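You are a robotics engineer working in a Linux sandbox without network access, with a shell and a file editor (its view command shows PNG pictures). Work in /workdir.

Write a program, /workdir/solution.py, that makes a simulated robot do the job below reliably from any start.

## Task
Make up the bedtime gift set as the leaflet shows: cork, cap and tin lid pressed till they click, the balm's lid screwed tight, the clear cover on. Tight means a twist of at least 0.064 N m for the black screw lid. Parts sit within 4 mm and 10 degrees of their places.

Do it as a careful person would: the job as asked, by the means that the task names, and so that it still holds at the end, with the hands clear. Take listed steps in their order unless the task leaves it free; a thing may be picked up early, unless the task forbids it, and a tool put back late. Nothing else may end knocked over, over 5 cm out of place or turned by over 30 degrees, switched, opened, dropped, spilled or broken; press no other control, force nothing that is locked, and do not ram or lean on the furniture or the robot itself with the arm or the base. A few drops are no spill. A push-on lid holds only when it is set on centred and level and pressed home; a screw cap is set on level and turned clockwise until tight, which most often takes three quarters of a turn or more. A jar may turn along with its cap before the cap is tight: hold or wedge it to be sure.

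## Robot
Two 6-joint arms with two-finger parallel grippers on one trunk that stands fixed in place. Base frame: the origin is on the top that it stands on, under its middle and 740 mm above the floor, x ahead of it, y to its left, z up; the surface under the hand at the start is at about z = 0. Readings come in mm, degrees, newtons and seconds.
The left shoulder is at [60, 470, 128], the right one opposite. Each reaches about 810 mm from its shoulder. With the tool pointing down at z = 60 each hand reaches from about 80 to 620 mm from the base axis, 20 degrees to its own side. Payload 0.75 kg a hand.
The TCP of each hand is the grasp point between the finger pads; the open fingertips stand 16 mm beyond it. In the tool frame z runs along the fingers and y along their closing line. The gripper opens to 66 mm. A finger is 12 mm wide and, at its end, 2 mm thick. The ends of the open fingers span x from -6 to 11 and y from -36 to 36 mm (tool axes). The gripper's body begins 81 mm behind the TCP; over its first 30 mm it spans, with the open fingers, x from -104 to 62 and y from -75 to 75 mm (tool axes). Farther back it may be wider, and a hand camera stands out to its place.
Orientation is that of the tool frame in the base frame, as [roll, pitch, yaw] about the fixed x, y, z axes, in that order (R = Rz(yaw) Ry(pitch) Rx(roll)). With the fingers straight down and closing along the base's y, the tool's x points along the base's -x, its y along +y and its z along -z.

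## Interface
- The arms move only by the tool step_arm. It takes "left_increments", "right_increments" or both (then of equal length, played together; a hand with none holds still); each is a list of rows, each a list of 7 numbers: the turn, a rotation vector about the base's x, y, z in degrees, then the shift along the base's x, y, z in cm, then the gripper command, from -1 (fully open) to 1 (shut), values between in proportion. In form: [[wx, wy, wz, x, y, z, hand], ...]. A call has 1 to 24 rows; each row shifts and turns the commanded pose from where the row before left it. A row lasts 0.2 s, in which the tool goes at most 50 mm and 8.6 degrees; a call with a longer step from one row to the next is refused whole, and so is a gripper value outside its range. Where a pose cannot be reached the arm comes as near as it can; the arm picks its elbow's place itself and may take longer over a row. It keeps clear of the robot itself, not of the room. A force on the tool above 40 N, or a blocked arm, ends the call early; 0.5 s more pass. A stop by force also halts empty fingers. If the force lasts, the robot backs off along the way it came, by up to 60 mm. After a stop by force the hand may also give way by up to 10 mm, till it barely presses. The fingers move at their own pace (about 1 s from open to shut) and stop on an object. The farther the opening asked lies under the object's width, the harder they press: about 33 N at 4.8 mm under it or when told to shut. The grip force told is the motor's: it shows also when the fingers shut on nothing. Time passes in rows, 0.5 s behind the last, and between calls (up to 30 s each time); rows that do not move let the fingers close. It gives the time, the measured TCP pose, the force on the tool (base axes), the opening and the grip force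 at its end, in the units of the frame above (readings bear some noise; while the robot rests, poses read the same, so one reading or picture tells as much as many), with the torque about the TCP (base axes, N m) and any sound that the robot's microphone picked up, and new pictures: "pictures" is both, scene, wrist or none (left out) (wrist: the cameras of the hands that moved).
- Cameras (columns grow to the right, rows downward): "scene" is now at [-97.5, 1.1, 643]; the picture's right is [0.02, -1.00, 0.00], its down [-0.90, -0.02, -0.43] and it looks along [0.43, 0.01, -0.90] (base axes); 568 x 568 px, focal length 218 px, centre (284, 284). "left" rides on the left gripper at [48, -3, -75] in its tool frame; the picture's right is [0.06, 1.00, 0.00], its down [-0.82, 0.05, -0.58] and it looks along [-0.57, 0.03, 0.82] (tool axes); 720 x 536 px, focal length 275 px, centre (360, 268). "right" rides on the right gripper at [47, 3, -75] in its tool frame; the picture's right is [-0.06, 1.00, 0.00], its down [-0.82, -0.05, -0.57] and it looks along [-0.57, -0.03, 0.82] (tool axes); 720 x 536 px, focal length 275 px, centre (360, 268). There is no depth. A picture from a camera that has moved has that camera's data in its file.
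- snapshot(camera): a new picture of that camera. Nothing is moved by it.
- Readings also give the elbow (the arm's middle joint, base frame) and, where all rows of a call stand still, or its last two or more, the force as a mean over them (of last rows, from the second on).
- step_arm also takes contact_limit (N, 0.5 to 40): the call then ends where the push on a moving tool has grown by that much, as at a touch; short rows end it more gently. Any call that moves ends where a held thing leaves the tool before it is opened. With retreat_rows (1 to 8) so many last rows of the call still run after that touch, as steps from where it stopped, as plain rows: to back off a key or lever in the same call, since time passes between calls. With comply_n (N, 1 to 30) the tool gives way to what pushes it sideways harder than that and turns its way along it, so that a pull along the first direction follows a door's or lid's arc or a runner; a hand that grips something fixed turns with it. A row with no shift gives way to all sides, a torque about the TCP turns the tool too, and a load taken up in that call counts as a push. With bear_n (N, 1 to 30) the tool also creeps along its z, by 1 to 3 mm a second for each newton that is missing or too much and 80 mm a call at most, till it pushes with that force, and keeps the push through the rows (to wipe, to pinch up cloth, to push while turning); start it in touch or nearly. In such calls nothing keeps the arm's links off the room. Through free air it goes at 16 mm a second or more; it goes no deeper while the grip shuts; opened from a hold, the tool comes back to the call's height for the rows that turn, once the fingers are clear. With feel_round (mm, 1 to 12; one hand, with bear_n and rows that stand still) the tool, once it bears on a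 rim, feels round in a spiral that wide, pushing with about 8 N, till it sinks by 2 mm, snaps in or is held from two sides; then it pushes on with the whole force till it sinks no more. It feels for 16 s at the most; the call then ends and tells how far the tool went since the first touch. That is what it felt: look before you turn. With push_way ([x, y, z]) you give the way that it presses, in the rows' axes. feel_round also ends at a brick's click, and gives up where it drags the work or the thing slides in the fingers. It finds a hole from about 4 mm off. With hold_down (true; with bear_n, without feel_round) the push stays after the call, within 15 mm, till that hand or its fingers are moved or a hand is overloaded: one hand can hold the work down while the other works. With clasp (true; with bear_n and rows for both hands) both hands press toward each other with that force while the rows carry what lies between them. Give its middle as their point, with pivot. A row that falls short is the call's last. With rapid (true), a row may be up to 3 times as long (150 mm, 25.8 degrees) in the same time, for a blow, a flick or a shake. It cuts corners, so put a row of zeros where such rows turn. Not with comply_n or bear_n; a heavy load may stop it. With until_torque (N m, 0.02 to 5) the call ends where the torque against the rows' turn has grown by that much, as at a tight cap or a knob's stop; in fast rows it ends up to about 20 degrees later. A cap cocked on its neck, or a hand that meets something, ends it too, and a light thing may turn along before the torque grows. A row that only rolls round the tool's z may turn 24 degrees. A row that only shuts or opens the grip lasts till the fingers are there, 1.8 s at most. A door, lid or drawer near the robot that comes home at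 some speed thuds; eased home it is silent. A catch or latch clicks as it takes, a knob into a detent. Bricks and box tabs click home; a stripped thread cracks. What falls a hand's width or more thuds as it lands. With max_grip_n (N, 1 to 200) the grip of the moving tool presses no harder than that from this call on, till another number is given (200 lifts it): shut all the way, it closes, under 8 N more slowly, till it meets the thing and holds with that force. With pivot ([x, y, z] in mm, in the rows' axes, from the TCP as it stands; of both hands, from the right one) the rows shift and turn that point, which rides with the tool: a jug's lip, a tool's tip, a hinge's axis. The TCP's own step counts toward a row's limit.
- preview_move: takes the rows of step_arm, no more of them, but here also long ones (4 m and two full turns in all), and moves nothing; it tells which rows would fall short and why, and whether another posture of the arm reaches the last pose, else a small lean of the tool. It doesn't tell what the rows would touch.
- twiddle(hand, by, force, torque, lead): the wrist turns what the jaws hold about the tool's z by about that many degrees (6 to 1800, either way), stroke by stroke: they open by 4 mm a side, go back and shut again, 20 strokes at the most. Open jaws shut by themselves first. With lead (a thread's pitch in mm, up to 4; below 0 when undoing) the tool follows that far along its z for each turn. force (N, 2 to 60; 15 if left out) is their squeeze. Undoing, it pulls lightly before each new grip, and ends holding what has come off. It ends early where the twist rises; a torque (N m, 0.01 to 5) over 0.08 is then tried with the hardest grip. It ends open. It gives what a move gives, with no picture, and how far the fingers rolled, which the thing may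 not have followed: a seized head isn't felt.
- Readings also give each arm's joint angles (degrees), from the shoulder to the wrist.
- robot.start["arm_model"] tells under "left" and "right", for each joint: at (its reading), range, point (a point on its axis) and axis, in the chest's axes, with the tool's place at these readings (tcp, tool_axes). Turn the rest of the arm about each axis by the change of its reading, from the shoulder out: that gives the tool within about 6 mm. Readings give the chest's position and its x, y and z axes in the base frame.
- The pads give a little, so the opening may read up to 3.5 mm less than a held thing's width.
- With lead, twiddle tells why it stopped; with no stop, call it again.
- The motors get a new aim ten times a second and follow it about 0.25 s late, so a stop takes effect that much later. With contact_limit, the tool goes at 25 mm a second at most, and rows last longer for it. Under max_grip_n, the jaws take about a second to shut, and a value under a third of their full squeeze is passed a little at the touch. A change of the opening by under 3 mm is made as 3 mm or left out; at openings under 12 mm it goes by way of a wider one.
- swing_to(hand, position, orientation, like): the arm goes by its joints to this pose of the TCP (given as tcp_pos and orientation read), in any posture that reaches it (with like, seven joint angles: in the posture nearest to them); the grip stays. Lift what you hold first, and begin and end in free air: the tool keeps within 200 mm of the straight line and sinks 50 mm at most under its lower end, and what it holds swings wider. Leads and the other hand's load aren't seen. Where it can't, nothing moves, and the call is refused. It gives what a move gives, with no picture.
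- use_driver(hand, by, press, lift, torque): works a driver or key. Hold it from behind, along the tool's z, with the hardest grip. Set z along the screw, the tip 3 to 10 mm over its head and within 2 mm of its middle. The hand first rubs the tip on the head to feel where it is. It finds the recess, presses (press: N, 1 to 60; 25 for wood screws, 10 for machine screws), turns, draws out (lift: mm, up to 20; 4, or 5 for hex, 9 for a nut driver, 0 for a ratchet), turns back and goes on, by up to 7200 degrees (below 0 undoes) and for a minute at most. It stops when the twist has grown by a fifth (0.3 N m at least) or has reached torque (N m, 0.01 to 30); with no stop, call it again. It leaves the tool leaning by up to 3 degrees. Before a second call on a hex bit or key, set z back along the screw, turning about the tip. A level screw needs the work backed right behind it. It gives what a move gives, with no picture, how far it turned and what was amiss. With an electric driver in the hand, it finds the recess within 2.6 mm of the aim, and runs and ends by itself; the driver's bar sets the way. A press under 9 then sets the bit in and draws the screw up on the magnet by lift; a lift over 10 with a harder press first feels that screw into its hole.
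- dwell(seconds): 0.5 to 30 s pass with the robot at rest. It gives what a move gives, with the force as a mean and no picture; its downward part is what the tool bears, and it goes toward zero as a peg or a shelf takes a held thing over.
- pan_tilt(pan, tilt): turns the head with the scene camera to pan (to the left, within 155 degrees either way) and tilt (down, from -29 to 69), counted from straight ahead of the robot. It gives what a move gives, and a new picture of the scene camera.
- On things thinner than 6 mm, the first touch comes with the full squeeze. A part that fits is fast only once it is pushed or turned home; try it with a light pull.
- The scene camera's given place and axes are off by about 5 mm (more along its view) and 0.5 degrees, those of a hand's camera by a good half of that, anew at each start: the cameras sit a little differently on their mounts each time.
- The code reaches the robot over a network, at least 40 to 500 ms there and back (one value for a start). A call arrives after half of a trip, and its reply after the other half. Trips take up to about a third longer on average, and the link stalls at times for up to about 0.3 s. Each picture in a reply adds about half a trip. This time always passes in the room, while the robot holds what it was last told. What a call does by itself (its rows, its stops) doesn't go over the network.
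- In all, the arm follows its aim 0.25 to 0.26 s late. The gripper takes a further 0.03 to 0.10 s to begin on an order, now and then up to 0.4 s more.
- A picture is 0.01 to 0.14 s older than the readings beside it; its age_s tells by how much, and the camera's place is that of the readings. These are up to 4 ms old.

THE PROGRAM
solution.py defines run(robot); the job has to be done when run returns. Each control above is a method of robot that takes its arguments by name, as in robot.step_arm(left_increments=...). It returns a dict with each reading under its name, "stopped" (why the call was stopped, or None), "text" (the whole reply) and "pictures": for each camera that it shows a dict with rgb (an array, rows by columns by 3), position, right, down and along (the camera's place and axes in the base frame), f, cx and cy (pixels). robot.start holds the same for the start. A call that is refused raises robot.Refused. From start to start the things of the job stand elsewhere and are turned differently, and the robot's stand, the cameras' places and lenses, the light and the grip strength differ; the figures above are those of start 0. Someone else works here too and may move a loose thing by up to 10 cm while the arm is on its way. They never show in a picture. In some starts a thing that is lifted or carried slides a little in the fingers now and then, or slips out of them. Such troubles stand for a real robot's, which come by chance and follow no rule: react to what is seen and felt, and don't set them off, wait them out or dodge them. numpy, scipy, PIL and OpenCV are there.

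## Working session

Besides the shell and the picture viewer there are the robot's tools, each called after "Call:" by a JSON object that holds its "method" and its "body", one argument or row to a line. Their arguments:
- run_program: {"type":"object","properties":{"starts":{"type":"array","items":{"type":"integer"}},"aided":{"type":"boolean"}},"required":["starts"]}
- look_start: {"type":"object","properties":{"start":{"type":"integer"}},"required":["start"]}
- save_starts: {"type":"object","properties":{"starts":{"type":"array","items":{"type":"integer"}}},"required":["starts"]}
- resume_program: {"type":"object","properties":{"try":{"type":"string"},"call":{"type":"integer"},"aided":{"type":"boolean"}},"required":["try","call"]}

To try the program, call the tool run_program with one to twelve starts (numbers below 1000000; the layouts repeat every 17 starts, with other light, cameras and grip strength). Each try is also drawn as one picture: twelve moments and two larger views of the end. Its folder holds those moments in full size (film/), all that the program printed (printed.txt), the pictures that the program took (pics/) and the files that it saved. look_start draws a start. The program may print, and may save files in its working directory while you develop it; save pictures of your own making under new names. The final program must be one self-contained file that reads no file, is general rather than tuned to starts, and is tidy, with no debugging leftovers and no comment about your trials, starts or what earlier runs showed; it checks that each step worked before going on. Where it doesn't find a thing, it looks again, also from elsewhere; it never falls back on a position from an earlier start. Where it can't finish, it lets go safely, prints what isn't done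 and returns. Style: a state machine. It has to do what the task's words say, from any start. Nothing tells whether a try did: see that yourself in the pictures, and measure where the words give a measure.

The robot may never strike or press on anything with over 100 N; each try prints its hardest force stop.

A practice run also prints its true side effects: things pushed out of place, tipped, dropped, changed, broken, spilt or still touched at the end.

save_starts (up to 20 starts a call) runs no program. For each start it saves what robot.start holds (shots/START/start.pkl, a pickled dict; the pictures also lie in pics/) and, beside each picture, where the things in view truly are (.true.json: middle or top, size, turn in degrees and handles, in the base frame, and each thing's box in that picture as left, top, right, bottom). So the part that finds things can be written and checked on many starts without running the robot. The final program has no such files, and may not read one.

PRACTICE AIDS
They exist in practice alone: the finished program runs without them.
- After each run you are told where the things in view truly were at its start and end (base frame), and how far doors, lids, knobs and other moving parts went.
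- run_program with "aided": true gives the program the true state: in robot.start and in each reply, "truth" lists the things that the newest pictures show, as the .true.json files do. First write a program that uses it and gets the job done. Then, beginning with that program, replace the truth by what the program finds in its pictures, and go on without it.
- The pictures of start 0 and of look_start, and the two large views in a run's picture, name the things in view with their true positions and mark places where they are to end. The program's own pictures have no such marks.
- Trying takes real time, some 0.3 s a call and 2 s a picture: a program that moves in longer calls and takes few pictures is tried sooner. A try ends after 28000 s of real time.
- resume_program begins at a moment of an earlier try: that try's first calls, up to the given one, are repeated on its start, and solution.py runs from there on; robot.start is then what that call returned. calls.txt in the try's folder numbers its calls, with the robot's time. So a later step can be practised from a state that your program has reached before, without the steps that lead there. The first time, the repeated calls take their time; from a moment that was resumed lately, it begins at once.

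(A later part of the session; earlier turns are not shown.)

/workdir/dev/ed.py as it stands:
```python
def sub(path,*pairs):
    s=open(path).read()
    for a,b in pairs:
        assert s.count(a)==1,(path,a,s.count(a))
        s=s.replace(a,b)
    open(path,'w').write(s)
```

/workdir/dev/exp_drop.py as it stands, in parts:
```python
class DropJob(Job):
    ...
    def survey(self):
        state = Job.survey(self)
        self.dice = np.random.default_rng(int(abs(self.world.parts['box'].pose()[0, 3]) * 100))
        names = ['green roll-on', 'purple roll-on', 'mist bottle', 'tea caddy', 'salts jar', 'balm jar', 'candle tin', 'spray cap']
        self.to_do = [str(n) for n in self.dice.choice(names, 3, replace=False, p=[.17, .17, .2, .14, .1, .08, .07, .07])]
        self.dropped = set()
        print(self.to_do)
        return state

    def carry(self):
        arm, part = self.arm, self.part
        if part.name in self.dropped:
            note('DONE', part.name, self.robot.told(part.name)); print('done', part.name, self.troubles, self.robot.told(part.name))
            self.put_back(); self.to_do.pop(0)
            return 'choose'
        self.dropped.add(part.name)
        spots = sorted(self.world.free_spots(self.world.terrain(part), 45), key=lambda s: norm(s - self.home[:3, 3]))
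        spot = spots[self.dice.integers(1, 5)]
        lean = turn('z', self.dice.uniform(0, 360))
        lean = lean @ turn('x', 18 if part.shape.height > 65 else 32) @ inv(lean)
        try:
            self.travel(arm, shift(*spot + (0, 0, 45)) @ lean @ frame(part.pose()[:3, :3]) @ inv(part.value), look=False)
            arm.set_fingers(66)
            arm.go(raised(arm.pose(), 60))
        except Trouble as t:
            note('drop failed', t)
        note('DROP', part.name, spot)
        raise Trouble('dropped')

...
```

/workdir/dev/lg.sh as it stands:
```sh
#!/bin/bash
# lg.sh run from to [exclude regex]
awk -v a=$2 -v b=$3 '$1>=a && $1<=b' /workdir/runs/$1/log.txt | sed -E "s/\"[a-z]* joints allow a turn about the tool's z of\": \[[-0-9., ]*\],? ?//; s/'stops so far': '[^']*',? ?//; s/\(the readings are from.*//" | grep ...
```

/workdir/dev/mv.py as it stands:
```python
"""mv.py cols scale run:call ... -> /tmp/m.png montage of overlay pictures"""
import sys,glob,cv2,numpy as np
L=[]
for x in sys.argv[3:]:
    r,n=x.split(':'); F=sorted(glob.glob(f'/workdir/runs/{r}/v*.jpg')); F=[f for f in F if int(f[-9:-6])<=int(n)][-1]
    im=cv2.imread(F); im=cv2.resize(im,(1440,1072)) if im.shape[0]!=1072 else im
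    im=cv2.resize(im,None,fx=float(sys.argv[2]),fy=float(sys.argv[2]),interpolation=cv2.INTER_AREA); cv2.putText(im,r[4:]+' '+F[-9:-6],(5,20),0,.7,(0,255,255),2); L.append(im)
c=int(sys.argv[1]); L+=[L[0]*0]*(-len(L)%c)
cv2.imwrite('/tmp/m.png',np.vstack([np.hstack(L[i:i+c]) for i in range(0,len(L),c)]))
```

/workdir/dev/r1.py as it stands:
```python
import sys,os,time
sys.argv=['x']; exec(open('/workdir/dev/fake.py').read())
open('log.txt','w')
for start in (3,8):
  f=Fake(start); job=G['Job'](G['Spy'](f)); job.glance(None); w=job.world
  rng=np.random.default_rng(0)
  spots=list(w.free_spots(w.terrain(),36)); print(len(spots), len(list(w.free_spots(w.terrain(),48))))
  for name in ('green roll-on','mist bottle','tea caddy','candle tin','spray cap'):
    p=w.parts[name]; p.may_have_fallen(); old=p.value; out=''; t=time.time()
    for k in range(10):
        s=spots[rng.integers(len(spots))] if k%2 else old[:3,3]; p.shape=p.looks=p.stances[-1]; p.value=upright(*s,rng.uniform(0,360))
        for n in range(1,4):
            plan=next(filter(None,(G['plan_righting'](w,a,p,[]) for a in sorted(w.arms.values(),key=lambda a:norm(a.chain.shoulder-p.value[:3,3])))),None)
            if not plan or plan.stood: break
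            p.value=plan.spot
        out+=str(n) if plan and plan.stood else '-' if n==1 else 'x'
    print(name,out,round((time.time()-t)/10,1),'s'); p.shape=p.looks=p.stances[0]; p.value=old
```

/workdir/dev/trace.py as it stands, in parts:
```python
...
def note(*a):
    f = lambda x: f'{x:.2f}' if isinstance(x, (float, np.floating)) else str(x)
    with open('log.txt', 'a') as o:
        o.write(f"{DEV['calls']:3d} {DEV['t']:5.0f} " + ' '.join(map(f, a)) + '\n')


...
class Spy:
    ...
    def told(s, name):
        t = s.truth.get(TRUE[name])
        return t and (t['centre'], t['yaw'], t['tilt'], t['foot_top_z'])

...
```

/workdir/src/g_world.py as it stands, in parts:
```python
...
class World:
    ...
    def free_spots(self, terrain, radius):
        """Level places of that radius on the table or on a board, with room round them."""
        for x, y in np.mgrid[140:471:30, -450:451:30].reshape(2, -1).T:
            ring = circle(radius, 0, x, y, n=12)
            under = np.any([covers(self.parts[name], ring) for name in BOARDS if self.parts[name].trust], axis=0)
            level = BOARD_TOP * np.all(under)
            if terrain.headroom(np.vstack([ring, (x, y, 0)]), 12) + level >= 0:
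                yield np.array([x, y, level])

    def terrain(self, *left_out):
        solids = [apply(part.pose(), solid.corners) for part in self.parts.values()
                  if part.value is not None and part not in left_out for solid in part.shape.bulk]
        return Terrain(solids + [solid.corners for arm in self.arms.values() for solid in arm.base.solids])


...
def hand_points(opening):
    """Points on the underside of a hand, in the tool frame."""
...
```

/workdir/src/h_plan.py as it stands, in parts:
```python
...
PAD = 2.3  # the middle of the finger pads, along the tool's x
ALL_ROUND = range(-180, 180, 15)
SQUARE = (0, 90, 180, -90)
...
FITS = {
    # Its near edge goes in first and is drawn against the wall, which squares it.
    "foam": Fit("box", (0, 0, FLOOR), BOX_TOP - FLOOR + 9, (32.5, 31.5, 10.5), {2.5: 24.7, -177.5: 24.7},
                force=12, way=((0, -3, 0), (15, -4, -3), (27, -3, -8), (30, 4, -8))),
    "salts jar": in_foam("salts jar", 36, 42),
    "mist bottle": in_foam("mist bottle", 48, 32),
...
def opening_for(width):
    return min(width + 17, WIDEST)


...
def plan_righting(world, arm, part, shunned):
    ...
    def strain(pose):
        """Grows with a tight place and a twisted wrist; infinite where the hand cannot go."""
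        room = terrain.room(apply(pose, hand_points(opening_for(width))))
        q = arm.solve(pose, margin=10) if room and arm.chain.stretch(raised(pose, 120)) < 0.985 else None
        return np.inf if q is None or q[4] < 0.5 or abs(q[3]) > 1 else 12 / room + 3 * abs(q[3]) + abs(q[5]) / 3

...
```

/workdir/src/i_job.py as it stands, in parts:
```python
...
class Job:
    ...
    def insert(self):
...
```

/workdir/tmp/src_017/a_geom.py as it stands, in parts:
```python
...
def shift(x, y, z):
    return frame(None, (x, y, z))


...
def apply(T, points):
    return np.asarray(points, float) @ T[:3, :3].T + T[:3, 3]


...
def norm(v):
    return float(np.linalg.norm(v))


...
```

Call:
{"method": "run_program", "body": {
  "starts": [22,10,1,3,4,6,8,9],
  "aided": true
}}

```text
start 22: the program ran to its end; ended at 116 s after 27 calls; force stops 0; side effects: none; picture: runs/018_start22/film.png
truly, at the start (base frame, mm): purple gift box base middle [284.0, -62.0, 17.0], turned -71.0 degrees; pink foam insert middle [220.0, 294.0, 22.0], turned -103.0 degrees; bath salts jar middle [439.0, -452.0, 44.0], turned -90.0 degrees; pillow mist bottle middle [440.0, -367.0, 57.0], turned -90.0 degrees; travel candle tin middle [435.0, -287.0, 36.0], turned -90.0 degrees; purple roll-on oil middle [304.0, -456.0, 47.0], turned -90.0 degrees; green roll-on oil middle [370.0, -276.0, 47.0], turned -90.0 degrees; square balm jar middle [371.0, -406.0, 35.0], turned -82.0 degrees; teal tea caddy middle [370.0, -339.0, 42.0], turned -96.0 degrees; clear gift cover middle [384.0, 256.0, 73.0], turned -103.0 degrees; cork stopper middle [239.0, -451.0, 22.0], turned 90.0 degrees; white spray cap middle [240.0, -336.0, 25.0], turned 90.0 degrees; copper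 tin lid middle [305.0, -281.0, 18.0], turned 90.0 degrees; black screw lid middle [300.0, -381.0, 19.0], turned 90.0 degrees; gift set leaflet middle [600.0, -30.0, 133.0], turned -90.0 degrees; gift packaging board middle [306.0, 274.0, 6.0], turned -103.0 degrees
truly, at the end (base frame, mm): purple gift box base middle [284.0, -62.0, 17.0], turned -71.0 degrees; pink foam insert middle [220.0, 294.0, 22.0], turned -103.0 degrees; bath salts jar middle [439.0, -452.0, 44.0], turned -90.0 degrees; pillow mist bottle middle [440.0, -367.0, 57.0], turned -90.0 degrees; travel candle tin middle [435.0, -287.0, 36.0], turned -90.0 degrees; purple roll-on oil middle [304.0, -456.0, 47.0], turned -90.0 degrees; green roll-on oil middle [370.0, -276.0, 47.0], turned -90.0 degrees; square balm jar middle [371.0, -406.0, 35.0], turned -82.0 degrees; teal tea caddy middle [370.0, -339.0, 42.0], turned -96.0 degrees; clear gift cover middle [384.0, 256.0, 73.0], turned -103.0 degrees; cork stopper middle [239.0, -451.0, 22.0], turned 90.0 degrees; white spray cap middle [240.0, -336.0, 25.0], turned 90.0 degrees; copper tin lid middle [305.0, -281.0, 18.0], turned 90.0 degrees; black screw lid middle [300.0, -381.0, 19.0], turned 90.0 degrees; gift goods board middle [340.0, -366.0, 6.0], turned -90.0 degrees; gift packaging board middle [306.0, 274.0, 6.0], turned -103.0 degrees
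['green roll-on', 'purple roll-on', 'mist bottle']
approach: no grip on the green roll-on leaves room for the hand
approach: no grip on the green roll-on leaves room for the hand
approach: no grip on the green roll-on leaves room for the hand
approach: no grip on the green roll-on leaves room for the hand
approach: no grip on the green roll-on leaves room for the hand
approach: no grip on the green roll-on leaves room for the hand
approach: no grip on the green roll-on leaves room for the hand
Not done: green roll-on, purple roll-on, mist bottle

start 10: the program ran to its end; ended at 118 s after 27 calls; force stops 0; side effects: none; picture: runs/018_start10/film.png
truly, at the start (base frame, mm): purple gift box base middle [246.0, 2.0, 17.0], turned -106.0 degrees; pink foam insert middle [240.0, 362.0, 22.0], turned -97.0 degrees; bath salts jar middle [428.0, -441.0, 44.0], turned -94.0 degrees; pillow mist bottle middle [434.0, -357.0, 57.0], turned -94.0 degrees; travel candle tin middle [434.0, -276.0, 36.0], turned -94.0 degrees; purple roll-on oil middle [293.0, -438.0, 47.0], turned -94.0 degrees; green roll-on oil middle [370.0, -262.0, 47.0], turned -94.0 degrees; square balm jar middle [363.0, -392.0, 35.0], turned -86.0 degrees; teal tea caddy middle [366.0, -325.0, 42.0], turned -99.0 degrees; clear gift cover middle [407.0, 343.0, 73.0], turned -97.0 degrees; cork stopper middle [229.0, -428.0, 22.0], turned 86.0 degrees; white spray cap middle [236.0, -314.0, 25.0], turned 86.0 degrees; copper tin lid middle [305.0, -263.0, 18.0], turned 86.0 degrees; black screw lid middle [293.0, -362.0, 19.0], turned 86.0 degrees; gift goods board middle [334.0, -350.0, 6.0], turned -94.0 degrees; gift set leaflet middle [600.0, -30.0, 133.0], turned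 -90.0 degrees
truly, at the end (base frame, mm): purple gift box base middle [246.0, 2.0, 17.0], turned -106.0 degrees; pink foam insert middle [240.0, 362.0, 22.0], turned -97.0 degrees; bath salts jar middle [428.0, -441.0, 44.0], turned -94.0 degrees; pillow mist bottle middle [434.0, -357.0, 57.0], turned -94.0 degrees; travel candle tin middle [434.0, -276.0, 36.0], turned -94.0 degrees; purple roll-on oil middle [293.0, -438.0, 47.0], turned -94.0 degrees; green roll-on oil middle [370.0, -262.0, 47.0], turned -94.0 degrees; square balm jar middle [363.0, -392.0, 35.0], turned -86.0 degrees; teal tea caddy middle [366.0, -325.0, 42.0], turned -99.0 degrees; clear gift cover middle [407.0, 343.0, 73.0], turned -97.0 degrees; cork stopper middle [229.0, -428.0, 22.0], turned 86.0 degrees; white spray cap middle [236.0, -314.0, 25.0], turned 86.0 degrees; copper tin lid middle [305.0, -263.0, 18.0], turned 86.0 degrees; black screw lid middle [293.0, -362.0, 19.0], turned 86.0 degrees; gift goods board middle [334.0, -350.0, 6.0], turned -94.0 degrees; gift packaging board middle [327.0, 352.0, 6.0], turned -97.0 degrees
['tea caddy', 'green roll-on', 'candle tin']
approach: no grip on the tea caddy leaves room for the hand
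approach: no grip on the tea caddy leaves room for the hand
approach: no grip on the tea caddy leaves room for the hand
approach: no grip on the tea caddy leaves room for the hand
approach: no grip on the tea caddy leaves room for the hand
approach: no grip on the tea caddy leaves room for the hand
approach: no grip on the tea caddy leaves room for the hand
Not done: tea caddy, green roll-on, candle tin

start 1: the program ran to its end; ended at 100 s after 27 calls; force stops 0; side effects: none; picture: runs/018_start1/film.png
truly, at the start (base frame, mm): purple gift box base middle [303.0, 38.0, 17.0], turned -108.0 degrees; pink foam insert middle [237.0, 341.0, 22.0], turned -96.0 degrees; bath salts jar middle [433.0, -424.0, 44.0], turned -83.0 degrees; pillow mist bottle middle [423.0, -339.0, 57.0], turned -83.0 degrees; travel candle tin middle [409.0, -260.0, 36.0], turned -83.0 degrees; purple roll-on oil middle [300.0, -445.0, 47.0], turned -83.0 degrees; green roll-on oil middle [343.0, -258.0, 47.0], turned -83.0 degrees; square balm jar middle [361.0, -387.0, 35.0], turned -75.0 degrees; teal tea caddy middle [351.0, -321.0, 42.0], turned -89.0 degrees; clear gift cover middle [405.0, 324.0, 73.0], turned -96.0 degrees; cork stopper middle [235.0, -447.0, 22.0], turned 97.0 degrees; white spray cap middle [221.0, -333.0, 25.0], turned 97.0 degrees; copper tin lid middle [279.0, -271.0, 18.0], turned 97.0 degrees; black screw lid middle [286.0, -371.0, 19.0], turned 97.0 degrees; gift set leaflet middle [593.0, -53.0, 133.0], turned -90.0 degrees; gift packaging board middle [325.0, 332.0, 6.0], turned -96.0 degrees
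truly, at the end (base frame, mm): purple gift box base middle [303.0, 38.0, 17.0], turned -108.0 degrees; pink foam insert middle [237.0, 341.0, 22.0], turned -96.0 degrees; bath salts jar middle [433.0, -424.0, 44.0], turned -83.0 degrees; pillow mist bottle middle [423.0, -339.0, 57.0], turned -83.0 degrees; travel candle tin middle [409.0, -260.0, 36.0], turned -83.0 degrees; purple roll-on oil middle [300.0, -445.0, 47.0], turned -83.0 degrees; green roll-on oil middle [343.0, -258.0, 47.0], turned -83.0 degrees; square balm jar middle [361.0, -387.0, 35.0], turned -75.0 degrees; teal tea caddy middle [351.0, -321.0, 42.0], turned -89.0 degrees; clear gift cover middle [405.0, 324.0, 73.0], turned -96.0 degrees; cork stopper middle [235.0, -447.0, 22.0], turned 97.0 degrees; white spray cap middle [221.0, -333.0, 25.0], turned 97.0 degrees; copper tin lid middle [279.0, -271.0, 18.0], turned 97.0 degrees; black screw lid middle [286.0, -371.0, 19.0], turned 97.0 degrees; gift goods board middle [324.0, -351.0, 6.0], turned -83.0 degrees; gift packaging board middle [325.0, 332.0, 6.0], turned -96.0 degrees
['candle tin', 'salts jar', 'mist bottle']
approach: no grip on the candle tin leaves room for the hand
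approach: no grip on the candle tin leaves room for the hand
approach: no grip on the candle tin leaves room for the hand
approach: no grip on the candle tin leaves room for the hand
approach: no grip on the candle tin leaves room for the hand
approach: no grip on the candle tin leaves room for the hand
approach: no grip on the candle tin leaves room for the hand
Not done: candle tin, salts jar, mist bottle

start 3: the program ran to its end; ended at 248 s after 73 calls; force stops 0; side effects: none; picture: runs/018_start3/film.png
truly, at the start (base frame, mm): purple gift box base middle [294.0, -63.0, 17.0], turned -69.0 degrees; pink foam insert middle [201.0, 244.0, 22.0], turned -87.0 degrees; bath salts jar middle [429.0, -433.0, 44.0], turned -87.0 degrees; pillow mist bottle middle [425.0, -348.0, 57.0], turned -87.0 degrees; travel candle tin middle [417.0, -269.0, 36.0], turned -87.0 degrees; purple roll-on oil middle [294.0, -444.0, 47.0], turned -87.0 degrees; green roll-on oil middle [351.0, -262.0, 47.0], turned -87.0 degrees; square balm jar middle [359.0, -391.0, 35.0], turned -79.0 degrees; teal tea caddy middle [354.0, -325.0, 42.0], turned -93.0 degrees; clear gift cover middle [369.0, 254.0, 73.0], turned -87.0 degrees; cork stopper middle [229.0, -442.0, 22.0], turned 93.0 degrees; white spray cap middle [224.0, -327.0, 25.0], turned 93.0 degrees; copper tin lid middle [286.0, -270.0, 18.0], turned 93.0 degrees; black screw lid middle [286.0, -370.0, 19.0], turned 93.0 degrees; gift goods board middle [325.0, -353.0, 6.0], turned -87.0 degrees; gift packaging board middle [289.0, 249.0, 6.0], turned -87.0 degrees
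truly, at the end (base frame, mm): purple gift box base middle [294.0, -63.0, 17.0], turned -69.0 degrees; pink foam insert middle [201.0, 244.0, 22.0], turned -87.0 degrees; bath salts jar middle [429.0, -433.0, 44.0], turned -87.0 degrees; pillow mist bottle middle [425.0, -348.0, 57.0], turned -87.0 degrees; travel candle tin middle [417.0, -269.0, 36.0], turned -87.0 degrees; purple roll-on oil middle [294.0, -444.0, 47.0], turned -87.0 degrees; green roll-on oil middle [351.0, -262.0, 47.0], turned -87.0 degrees; square balm jar middle [359.0, -391.0, 35.0], turned -79.0 degrees; teal tea caddy middle [135.0, -37.0, 14.0], turned 120.0 degrees; clear gift cover middle [369.0, 254.0, 73.0], turned -87.0 degrees; cork stopper middle [229.0, -442.0, 22.0], turned 93.0 degrees; white spray cap middle [224.0, -327.0, 25.0], turned 93.0 degrees; copper tin lid middle [286.0, -270.0, 18.0], turned 93.0 degrees; black screw lid middle [286.0, -370.0, 19.0], turned 93.0 degrees; gift goods board middle [325.0, -353.0, 6.0], turned -87.0 degrees; gift packaging board middle [289.0, 249.0, 6.0], turned -87.0 degrees
['tea caddy', 'salts jar', 'spray cap']
carry: dropped
grasp: the right arm stopped: out of reach
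grasp: the right arm stopped: out of reach
grasp: the right arm stopped: out of reach
grasp: the right arm stopped: out of reach
grasp: the right arm stopped: out of reach
grasp: the right arm stopped: out of reach
Not done: tea caddy, salts jar, spray cap

start 4: the program ran to its end; ended at 114 s after 27 calls; force stops 0; side effects: none; picture: runs/018_start4/film.png
truly, at the start (base frame, mm): purple gift box base middle [317.0, 28.0, 17.0], turned -95.0 degrees; pink foam insert middle [275.0, 328.0, 22.0], turned -92.0 degrees; bath salts jar middle [431.0, -456.0, 44.0], turned -95.0 degrees; pillow mist bottle middle [438.0, -371.0, 57.0], turned -95.0 degrees; travel candle tin middle [439.0, -291.0, 36.0], turned -95.0 degrees; purple roll-on oil middle [296.0, -449.0, 47.0], turned -95.0 degrees; green roll-on oil middle [376.0, -276.0, 47.0], turned -95.0 degrees; square balm jar middle [367.0, -405.0, 35.0], turned -87.0 degrees; teal tea caddy middle [370.0, -338.0, 42.0], turned -100.0 degrees; clear gift cover middle [443.0, 323.0, 73.0], turned -92.0 degrees; cork stopper middle [231.0, -439.0, 22.0], turned 85.0 degrees; white spray cap middle [241.0, -324.0, 25.0], turned 85.0 degrees; copper tin lid middle [310.0, -275.0, 18.0], turned 85.0 degrees; black screw lid middle [297.0, -374.0, 19.0], turned 85.0 degrees; gift set leaflet middle [600.0, -30.0, 133.0], turned -90.0 degrees; gift goods board middle [338.0, -363.0, 6.0], turned -95.0 degrees
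truly, at the end (base frame, mm): purple gift box base middle [317.0, 28.0, 17.0], turned -95.0 degrees; pink foam insert middle [275.0, 328.0, 22.0], turned -92.0 degrees; bath salts jar middle [431.0, -456.0, 44.0], turned -95.0 degrees; pillow mist bottle middle [438.0, -371.0, 57.0], turned -95.0 degrees; travel candle tin middle [439.0, -291.0, 36.0], turned -95.0 degrees; purple roll-on oil middle [296.0, -449.0, 47.0], turned -95.0 degrees; green roll-on oil middle [376.0, -276.0, 47.0], turned -95.0 degrees; square balm jar middle [367.0, -405.0, 35.0], turned -87.0 degrees; teal tea caddy middle [370.0, -338.0, 42.0], turned -100.0 degrees; clear gift cover middle [443.0, 323.0, 73.0], turned -92.0 degrees; cork stopper middle [231.0, -439.0, 22.0], turned 85.0 degrees; white spray cap middle [241.0, -324.0, 25.0], turned 85.0 degrees; copper tin lid middle [310.0, -275.0, 18.0], turned 85.0 degrees; black screw lid middle [297.0, -374.0, 19.0], turned 85.0 degrees; gift goods board middle [338.0, -363.0, 6.0], turned -95.0 degrees; gift packaging board middle [363.0, 325.0, 6.0], turned -92.0 degrees
['mist bottle', 'purple roll-on', 'tea caddy']
approach: no grip on the mist bottle leaves room for the hand
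approach: no grip on the mist bottle leaves room for the hand
approach: no grip on the mist bottle leaves room for the hand
approach: no grip on the mist bottle leaves room for the hand
approach: no grip on the mist bottle leaves room for the hand
approach: no grip on the mist bottle leaves room for the hand
approach: no grip on the mist bottle leaves room for the hand
Not done: mist bottle, purple roll-on, tea caddy

start 6: the program ran to its end; ended at 118 s after 27 calls; force stops 0; side effects: none; picture: runs/018_start6/film.png
truly, at the start (base frame, mm): purple gift box base middle [305.0, -43.0, 17.0], turned -96.0 degrees; pink foam insert middle [223.0, 301.0, 22.0], turned -99.0 degrees; bath salts jar middle [445.0, -455.0, 44.0], turned -86.0 degrees; pillow mist bottle middle [439.0, -370.0, 57.0], turned -86.0 degrees; travel candle tin middle [429.0, -290.0, 36.0], turned -86.0 degrees; purple roll-on oil middle [311.0, -469.0, 47.0], turned -86.0 degrees; green roll-on oil middle [363.0, -285.0, 47.0], turned -86.0 degrees; square balm jar middle [374.0, -414.0, 35.0], turned -78.0 degrees; teal tea caddy middle [368.0, -347.0, 42.0], turned -92.0 degrees; clear gift cover middle [389.0, 275.0, 73.0], turned -99.0 degrees; cork stopper middle [246.0, -468.0, 22.0], turned 94.0 degrees; white spray cap middle [238.0, -353.0, 25.0], turned 94.0 degrees; copper tin lid middle [299.0, -294.0, 18.0], turned 94.0 degrees; black screw lid middle [301.0, -394.0, 19.0], turned 94.0 degrees; gift goods board middle [340.0, -376.0, 6.0], turned -86.0 degrees; gift set leaflet middle [600.0, -30.0, 133.0], turned -90.0 degrees
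truly, at the end (base frame, mm): purple gift box base middle [305.0, -43.0, 17.0], turned -96.0 degrees; pink foam insert middle [223.0, 301.0, 22.0], turned -99.0 degrees; bath salts jar middle [445.0, -455.0, 44.0], turned -86.0 degrees; pillow mist bottle middle [439.0, -370.0, 57.0], turned -86.0 degrees; travel candle tin middle [429.0, -290.0, 36.0], turned -86.0 degrees; purple roll-on oil middle [311.0, -469.0, 47.0], turned -86.0 degrees; green roll-on oil middle [363.0, -285.0, 47.0], turned -86.0 degrees; square balm jar middle [374.0, -414.0, 35.0], turned -78.0 degrees; teal tea caddy middle [368.0, -347.0, 42.0], turned -92.0 degrees; clear gift cover middle [389.0, 275.0, 73.0], turned -99.0 degrees; cork stopper middle [246.0, -468.0, 22.0], turned 94.0 degrees; white spray cap middle [238.0, -353.0, 25.0], turned 94.0 degrees; copper tin lid middle [299.0, -294.0, 18.0], turned 94.0 degrees; black screw lid middle [301.0, -394.0, 19.0], turned 94.0 degrees; gift goods board middle [340.0, -376.0, 6.0], turned -86.0 degrees; gift packaging board middle [310.0, 287.0, 6.0], turned -99.0 degrees
['green roll-on', 'spray cap', 'mist bottle']
approach: no grip on the green roll-on leaves room for the hand
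approach: no grip on the green roll-on leaves room for the hand
approach: no grip on the green roll-on leaves room for the hand
approach: no grip on the green roll-on leaves room for the hand
approach: no grip on the green roll-on leaves room for the hand
approach: no grip on the green roll-on leaves room for the hand
approach: no grip on the green roll-on leaves room for the hand
Not done: green roll-on, spray cap, mist bottle

start 8: the program ran to its end; ended at 173 s after 43 calls; force stops 0; side effects: none; picture: runs/018_start8/film.png
truly, at the start (base frame, mm): purple gift box base middle [248.0, -59.0, 17.0], turned -72.0 degrees; pink foam insert middle [219.0, 283.0, 22.0], turned -100.0 degrees; bath salts jar middle [449.0, -472.0, 44.0], turned -90.0 degrees; pillow mist bottle middle [449.0, -387.0, 57.0], turned -90.0 degrees; travel candle tin middle [444.0, -307.0, 36.0], turned -90.0 degrees; purple roll-on oil middle [314.0, -476.0, 47.0], turned -90.0 degrees; green roll-on oil middle [379.0, -296.0, 47.0], turned -90.0 degrees; square balm jar middle [381.0, -426.0, 35.0], turned -82.0 degrees; teal tea caddy middle [379.0, -359.0, 42.0], turned -96.0 degrees; clear gift cover middle [385.0, 253.0, 73.0], turned -100.0 degrees; cork stopper middle [249.0, -471.0, 22.0], turned 90.0 degrees; white spray cap middle [249.0, -356.0, 25.0], turned 90.0 degrees; copper tin lid middle [314.0, -301.0, 18.0], turned 90.0 degrees; black screw lid middle [309.0, -401.0, 19.0], turned 90.0 degrees; gift set leaflet middle [600.0, -30.0, 133.0], turned -90.0 degrees; gift goods board middle [349.0, -386.0, 6.0], turned -90.0 degrees
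truly, at the end (base frame, mm): purple gift box base middle [248.0, -59.0, 17.0], turned -72.0 degrees; pink foam insert middle [219.0, 283.0, 22.0], turned -100.0 degrees; bath salts jar middle [449.0, -472.0, 44.0], turned -90.0 degrees; pillow mist bottle middle [449.0, -387.0, 57.0], turned -90.0 degrees; travel candle tin middle [444.0, -307.0, 36.0], turned -90.0 degrees; purple roll-on oil middle [314.0, -476.0, 47.0], turned -90.0 degrees; green roll-on oil middle [379.0, -296.0, 47.0], turned -90.0 degrees; square balm jar middle [381.0, -426.0, 35.0], turned -82.0 degrees; teal tea caddy middle [379.0, -359.0, 42.0], turned -96.0 degrees; clear gift cover middle [385.0, 253.0, 73.0], turned -100.0 degrees; cork stopper middle [249.0, -471.0, 22.0], turned 90.0 degrees; white spray cap middle [167.0, -301.0, 13.0], turned 76.0 degrees; copper tin lid middle [314.0, -301.0, 18.0], turned 90.0 degrees; black screw lid middle [309.0, -401.0, 19.0], turned 90.0 degrees; gift goods board middle [349.0, -386.0, 6.0], turned -90.0 degrees; gift packaging board middle [306.0, 267.0, 6.0], turned -100.0 degrees
['spray cap', 'purple roll-on', 'balm jar']
carry: dropped
done spray cap 1 ([166.0, -299.0, 37.0], 75.0, 0, [25.0, 50.0])
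approach: no grip on the purple roll-on leaves room for the hand
approach: no grip on the purple roll-on leaves room for the hand
approach: no grip on the purple roll-on leaves room for the hand
approach: no grip on the purple roll-on leaves room for the hand
approach: no grip on the purple roll-on leaves room for the hand
approach: no grip on the purple roll-on leaves room for the hand
approach: no grip on the purple roll-on leaves room for the hand
Not done: purple roll-on, balm jar

start 9: the program ran to its end; ended at 126 s after 27 calls; force stops 0; side effects: none; picture: runs/018_start9/film.png
truly, at the start (base frame, mm): purple gift box base middle [256.0, -53.0, 17.0], turned -95.0 degrees; pink foam insert middle [208.0, 228.0, 22.0], turned -92.0 degrees; bath salts jar middle [429.0, -426.0, 44.0], turned -87.0 degrees; pillow mist bottle middle [425.0, -341.0, 57.0], turned -87.0 degrees; travel candle tin middle [416.0, -262.0, 36.0], turned -87.0 degrees; purple roll-on oil middle [294.0, -438.0, 47.0], turned -87.0 degrees; green roll-on oil middle [351.0, -255.0, 47.0], turned -87.0 degrees; square balm jar middle [359.0, -385.0, 35.0], turned -79.0 degrees; teal tea caddy middle [354.0, -318.0, 42.0], turned -93.0 degrees; clear gift cover middle [375.0, 222.0, 73.0], turned -92.0 degrees; cork stopper middle [229.0, -436.0, 22.0], turned 93.0 degrees; white spray cap middle [224.0, -321.0, 25.0], turned 93.0 degrees; copper tin lid middle [286.0, -263.0, 18.0], turned 93.0 degrees; black screw lid middle [286.0, -363.0, 19.0], turned 93.0 degrees; gift goods board middle [325.0, -346.0, 6.0], turned -87.0 degrees; gift packaging board middle [295.0, 225.0, 6.0], turned -92.0 degrees
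truly, at the end (base frame, mm): purple gift box base middle [256.0, -53.0, 17.0], turned -95.0 degrees; pink foam insert middle [208.0, 228.0, 22.0], turned -92.0 degrees; bath salts jar middle [429.0, -426.0, 44.0], turned -87.0 degrees; pillow mist bottle middle [425.0, -341.0, 57.0], turned -87.0 degrees; travel candle tin middle [416.0, -262.0, 36.0], turned -87.0 degrees; purple roll-on oil middle [294.0, -438.0, 47.0], turned -87.0 degrees; green roll-on oil middle [351.0, -255.0, 47.0], turned -87.0 degrees; square balm jar middle [359.0, -385.0, 35.0], turned -79.0 degrees; teal tea caddy middle [354.0, -318.0, 42.0], turned -93.0 degrees; clear gift cover middle [375.0, 222.0, 73.0], turned -92.0 degrees; cork stopper middle [229.0, -436.0, 22.0], turned 93.0 degrees; white spray cap middle [224.0, -321.0, 25.0], turned 93.0 degrees; copper tin lid middle [286.0, -263.0, 18.0], turned 93.0 degrees; black screw lid middle [286.0, -363.0, 19.0], turned 93.0 degrees; gift goods board middle [325.0, -346.0, 6.0], turned -87.0 degrees; gift packaging board middle [295.0, 225.0, 6.0], turned -92.0 degrees
['purple roll-on', 'green roll-on', 'mist bottle']
approach: no grip on the purple roll-on leaves room for the hand
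approach: no grip on the purple roll-on leaves room for the hand
approach: no grip on the purple roll-on leaves room for the hand
approach: no grip on the purple roll-on leaves room for the hand
approach: no grip on the purple roll-on leaves room for the hand
approach: no grip on the purple roll-on leaves room for the hand
approach: no grip on the purple roll-on leaves room for the hand
Not done: purple roll-on, green roll-on, mist bottle
```

```bash
cd /workdir; W=330 dev/lg.sh 018_start3 14 36 "fit (box|.*board|foam|fingers)" | grep -v "search \(box\|cork\|.*lid\|.*jar\|.*roll\)" | head -40
```

```text
 14 85 fit spray cap ok s0.93 v0.57 u4 [1.42 2.28 1.26 0.41 -0.02 -0.16]
 14 85 fit tin lid ok s0.74 v1.00 u11 [-0.35 1.34 -0.91 -0.43 -0.3 0.04]
 14 85 fit mist bottle ok s0.52 v0.80 u14 [1.13 1.59 1.25 -0.09 -0.13 0.25]
 14 85 fit green roll-on ok s0.67 v0.79 u5 [-0.28 0.41 0.62 -0.03 -0.2 0.02]
 14 85 fit tea caddy BAD s0.41 v1.00 u2 [-0.03 0.35 -0.26 0.06 0.08 -0.31]
 14 85 fit candle tin ok s0.66 v0.98 u8 wide [0.53 0.65 0.96 -0.15 -0.13 -0.62]
 14 85 search tea caddy w0.52 s0.55 v1.00 [358.25 -320.86 10.5]
 14 85 plan right tea caddy cost 9.38 yaw 87.26 93.50 lean 34.91 spin 0.00 stretch 0.90
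 15 90 fit spray cap ok s0.94 v0.53 u0 [0.16 0.06 0.06 0. 0.03 0.02]
 15 90 fit tin lid ok s0.75 v1.00 u4 [0.06 0.22 -0.43 -0.09 -0.08 -0.02]
 15 90 fit mist bottle ok s0.55 v0.77 u3 [0.26 0.02 0.21 0.12 0.03 0.02]
 15 90 fit green roll-on ok s0.67 v0.80 u1 [-0.03 0.25 0.11 -0.03 -0.03 0.]
 15 90 fit tea caddy ok s0.47 v0.93 u3 [0.12 0.5 -0.14 -0.13 0.05 -0.08]
 15 90 fit candle tin ok s0.68 v1.00 u4 [-0.01 0.06 0.44 -0.11 0.01 -0.42]
 15 90 search tea caddy w0.52 s0.55 v0.91 [357.55 -320.62 10.19]
 15 90 STATE grasp tea caddy
 16 95 fit tea caddy ok s0.57 v1.00 u10 [0.05 -0.25 1.39 0.25 -0.22 0.15]
 16 95 grip err [-2.07 0.29 1.02 0.44 0.25 -0.11] [1.8, 1.2, 5.5]
 17 96 grip err [0.43 0.09 2.85 0.14 -0.08 0.19] [4.6, 0.6, 3.7]
 18 98 closed 38.80 of 40 force 32.30
 19 100 fit tea caddy ok s0.60 v1.00 u1 [0.12 0.07 -0.11 0.27 -0.17 0.1]
 19 100 in hand vs plan [1.56 -0.01 2.26 -0.06 0.39 0.14] width 38.80
 19 100 CHECKPOINT carry
 19 100 STATE carry tea caddy
 22 107 DROP tea caddy [140. -150. 0.]
 22 107 TROUBLE carry dropped
 22 107 STATE recover tea caddy
 24 109 STATE approach tea caddy
 24 109 truly tea caddy ([217.0, -170.0, 14.0], 40.0, 90, [0.0, 28.0])
 25 111 fit green roll-on ok s0.73 v1.00 u2 [0.64 1.19 -0.68 0.22 0.04 0.09]
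 25 111 fit tin lid ok s0.80 v1.00 u3 [-0.34 0.41 0.75 -0.08 -0.12 -0.03]
 25 111 fit candle tin ok s0.66 v0.40 u1 [0.04 -0.44 0.13 -0.01 -0.04 -0.53]
 25 111 search tea caddy w0.41 s0.43 v1.00 [209.6 -169.36 -0.79]
 25 111 search tea caddy w0.37 s0.38 v0.86 [159.08 251.92 31.85]
 25 111 search tea caddy w0.63 s0.66 v1.00 [221.04 -166.7 -2.43]
 25 111 righting right False 8.52 [140. -30. 0. 0. 0. 120.] 15.00 [66.71 4.32 129.41 -14.66 33.22 -146.9] [77.25 21.48 103.1 10.63 46.05 127.94]
 26 138 fit tin lid ok s0.87 v0.44 u1 [-0.18 0.22 -0.25 -0.03 0.05 -0.03]
 26 138 fit green roll-on ok s0.63 v0.31 u2 [0.21 -0.55 -0.15 -0. 0.04 -0.02]
 26 138 fit tea caddy ok s0.64 v1.00 u2 [0.46 0.37 0.21 0.01 0.14 -0.02]
 26 138 STATE grasp tea caddy
```

```bash
cd /workdir; W=420 dev/lg.sh 018_start3 27 44 "fit (box|.*board|foam|fingers|green|tin|candle|spray)|search" | head -30; python3 dev/mv.py 3 0.3 018_start3:25 018_start3:26 018_start3:27 2>&1 | tail -1
```

```text
 27 142 fit tea caddy ok s0.60 v1.00 u15 [-0.01 -0.2 -1.91 -0.06 -0.29 0.03]
 27 142 grip err [-0.36 -0.56 -1.79 0.02 0.27 0.16] [1.5, 2.1, 6.0]
 28 144 closed 38.80 of 40.00 force 32.60
 29 145 fit tea caddy ok s0.54 v1.00 u1 [0.7 -0.07 -0.1 0.01 -0.16 0.17]
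 29 145 in hand vs plan [0.55 -0.04 -1.78 -0.04 0.03 0.13] width 38.80
 29 145 STATE stand_up tea caddy
 33 160 STATE approach tea caddy
 33 160 truly tea caddy ([135.0, -37.0, 14.0], 120.0, 90, [0.0, 28.0])
 33 160 righting right True 4.99 [200. -180. 0. 0. 0. -60.] 30.00 [89.47 46.81 61.89 -19.64 97.61 -29.06] [53.56 39.66 85.51 16.48 111.92 -159.1]
 35 168 fit tea caddy ok s0.69 v1.00 u14 [-1.64 2.83 -2.68 -0.26 -0.13 0.07]
 35 168 STATE grasp tea caddy
 36 171 !! step_arm {'right hand out of reach, approached as far as the arm can': "row 5 (row 5: the arm would meet the robot's body; short by 8.0 mm and 0.0 degrees)"}
 36 171 TROUBLE grasp the right arm stopped: out of reach
 36 171 STATE recover tea caddy
 38 173 STATE approach tea caddy
 38 173 truly tea caddy ([135.0, -37.0, 14.0], 120.0, 90, [0.0, 28.0])
 38 173 righting right True 5.64 [140. -180. 0. 0. 0. 30.] 38.00 [90.69 51.31 56.49 -23.1 105.53 151.] [92.12 30.17 99.16 -27.22 98.49 -21.16]
 42 183 fit tea caddy ok s0.61 v1.00 u3 [-0.72 0.18 -0.27 -0.1 -0.27 0.12]
 42 183 fit screw lid ok s0.65 v1.00 u0 [-0.19 -0.34 -0.02 -0.01 -0. -0.01]
 42 183 STATE grasp tea caddy
 43 186 !! step_arm {'right hand out of reach, approached as far as the arm can': "row 5 (row 5: the arm would meet the robot's body; short by 10.0 mm and 0.0 degrees)"}
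 43 186 TROUBLE grasp the right arm stopped: out of reach
 43 186 STATE recover tea caddy
```

```bash
cd /workdir; python3 - <<'E'
import sys; sys.path.insert(0,'/workdir/dev')
from ed import sub
sub('src/h_plan.py',
('''        room = terrain.room(apply(pose, hand_points(opening_for(width))))
''','''        points = apply(pose, hand_points(opening_for(width)))
        room = terrain.room(points) * (np.linalg.norm(points[:, :2], axis=1).min() > TRUNK)
'''),
('''ALL_ROUND = range''','''TRUNK = 120  # how far a leaning hand keeps from the robot's middle
ALL_ROUND = range'''))
sub('src/g_world.py',('np.mgrid[140:471:30','np.mgrid[155:471:30'))
sub('dev/exp_drop.py',('''        self.dropped = set()
''','''        self.dropped = set()
        for n in names:
            FITS[n].host, FITS[n].place = 'box', shift(0, -60, 40)
'''),('''        print(self.to_do)
''',''),("""            note('DONE', part.name, self.robot.told(part.name)); print('done', part.name, self.troubles, self.robot.told(part.name))""","""            note('DONE', part.name, self.troubles, self.robot.told(part.name))"""))
E
./build.sh dev/trace.py dev/main.py; python3 dev/r1.py; ./build.sh dev/trace.py dev/exp_drop.py
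```

```text
25 17
green roll-on -122-222-2 1.0 s
mist bottle 122-22122- 0.7 s
tea caddy 222221222- 1.0 s
candle tin 21212-222- 0.9 s
spray cap 212-221111 1.7 s
41 20
green roll-on --21-221-1 0.6 s
mist bottle 1-21211222 1.2 s
tea caddy 222-222121 1.9 s
candle tin 2222212221 2.0 s
spray cap 2-22221212 3.5 s
```

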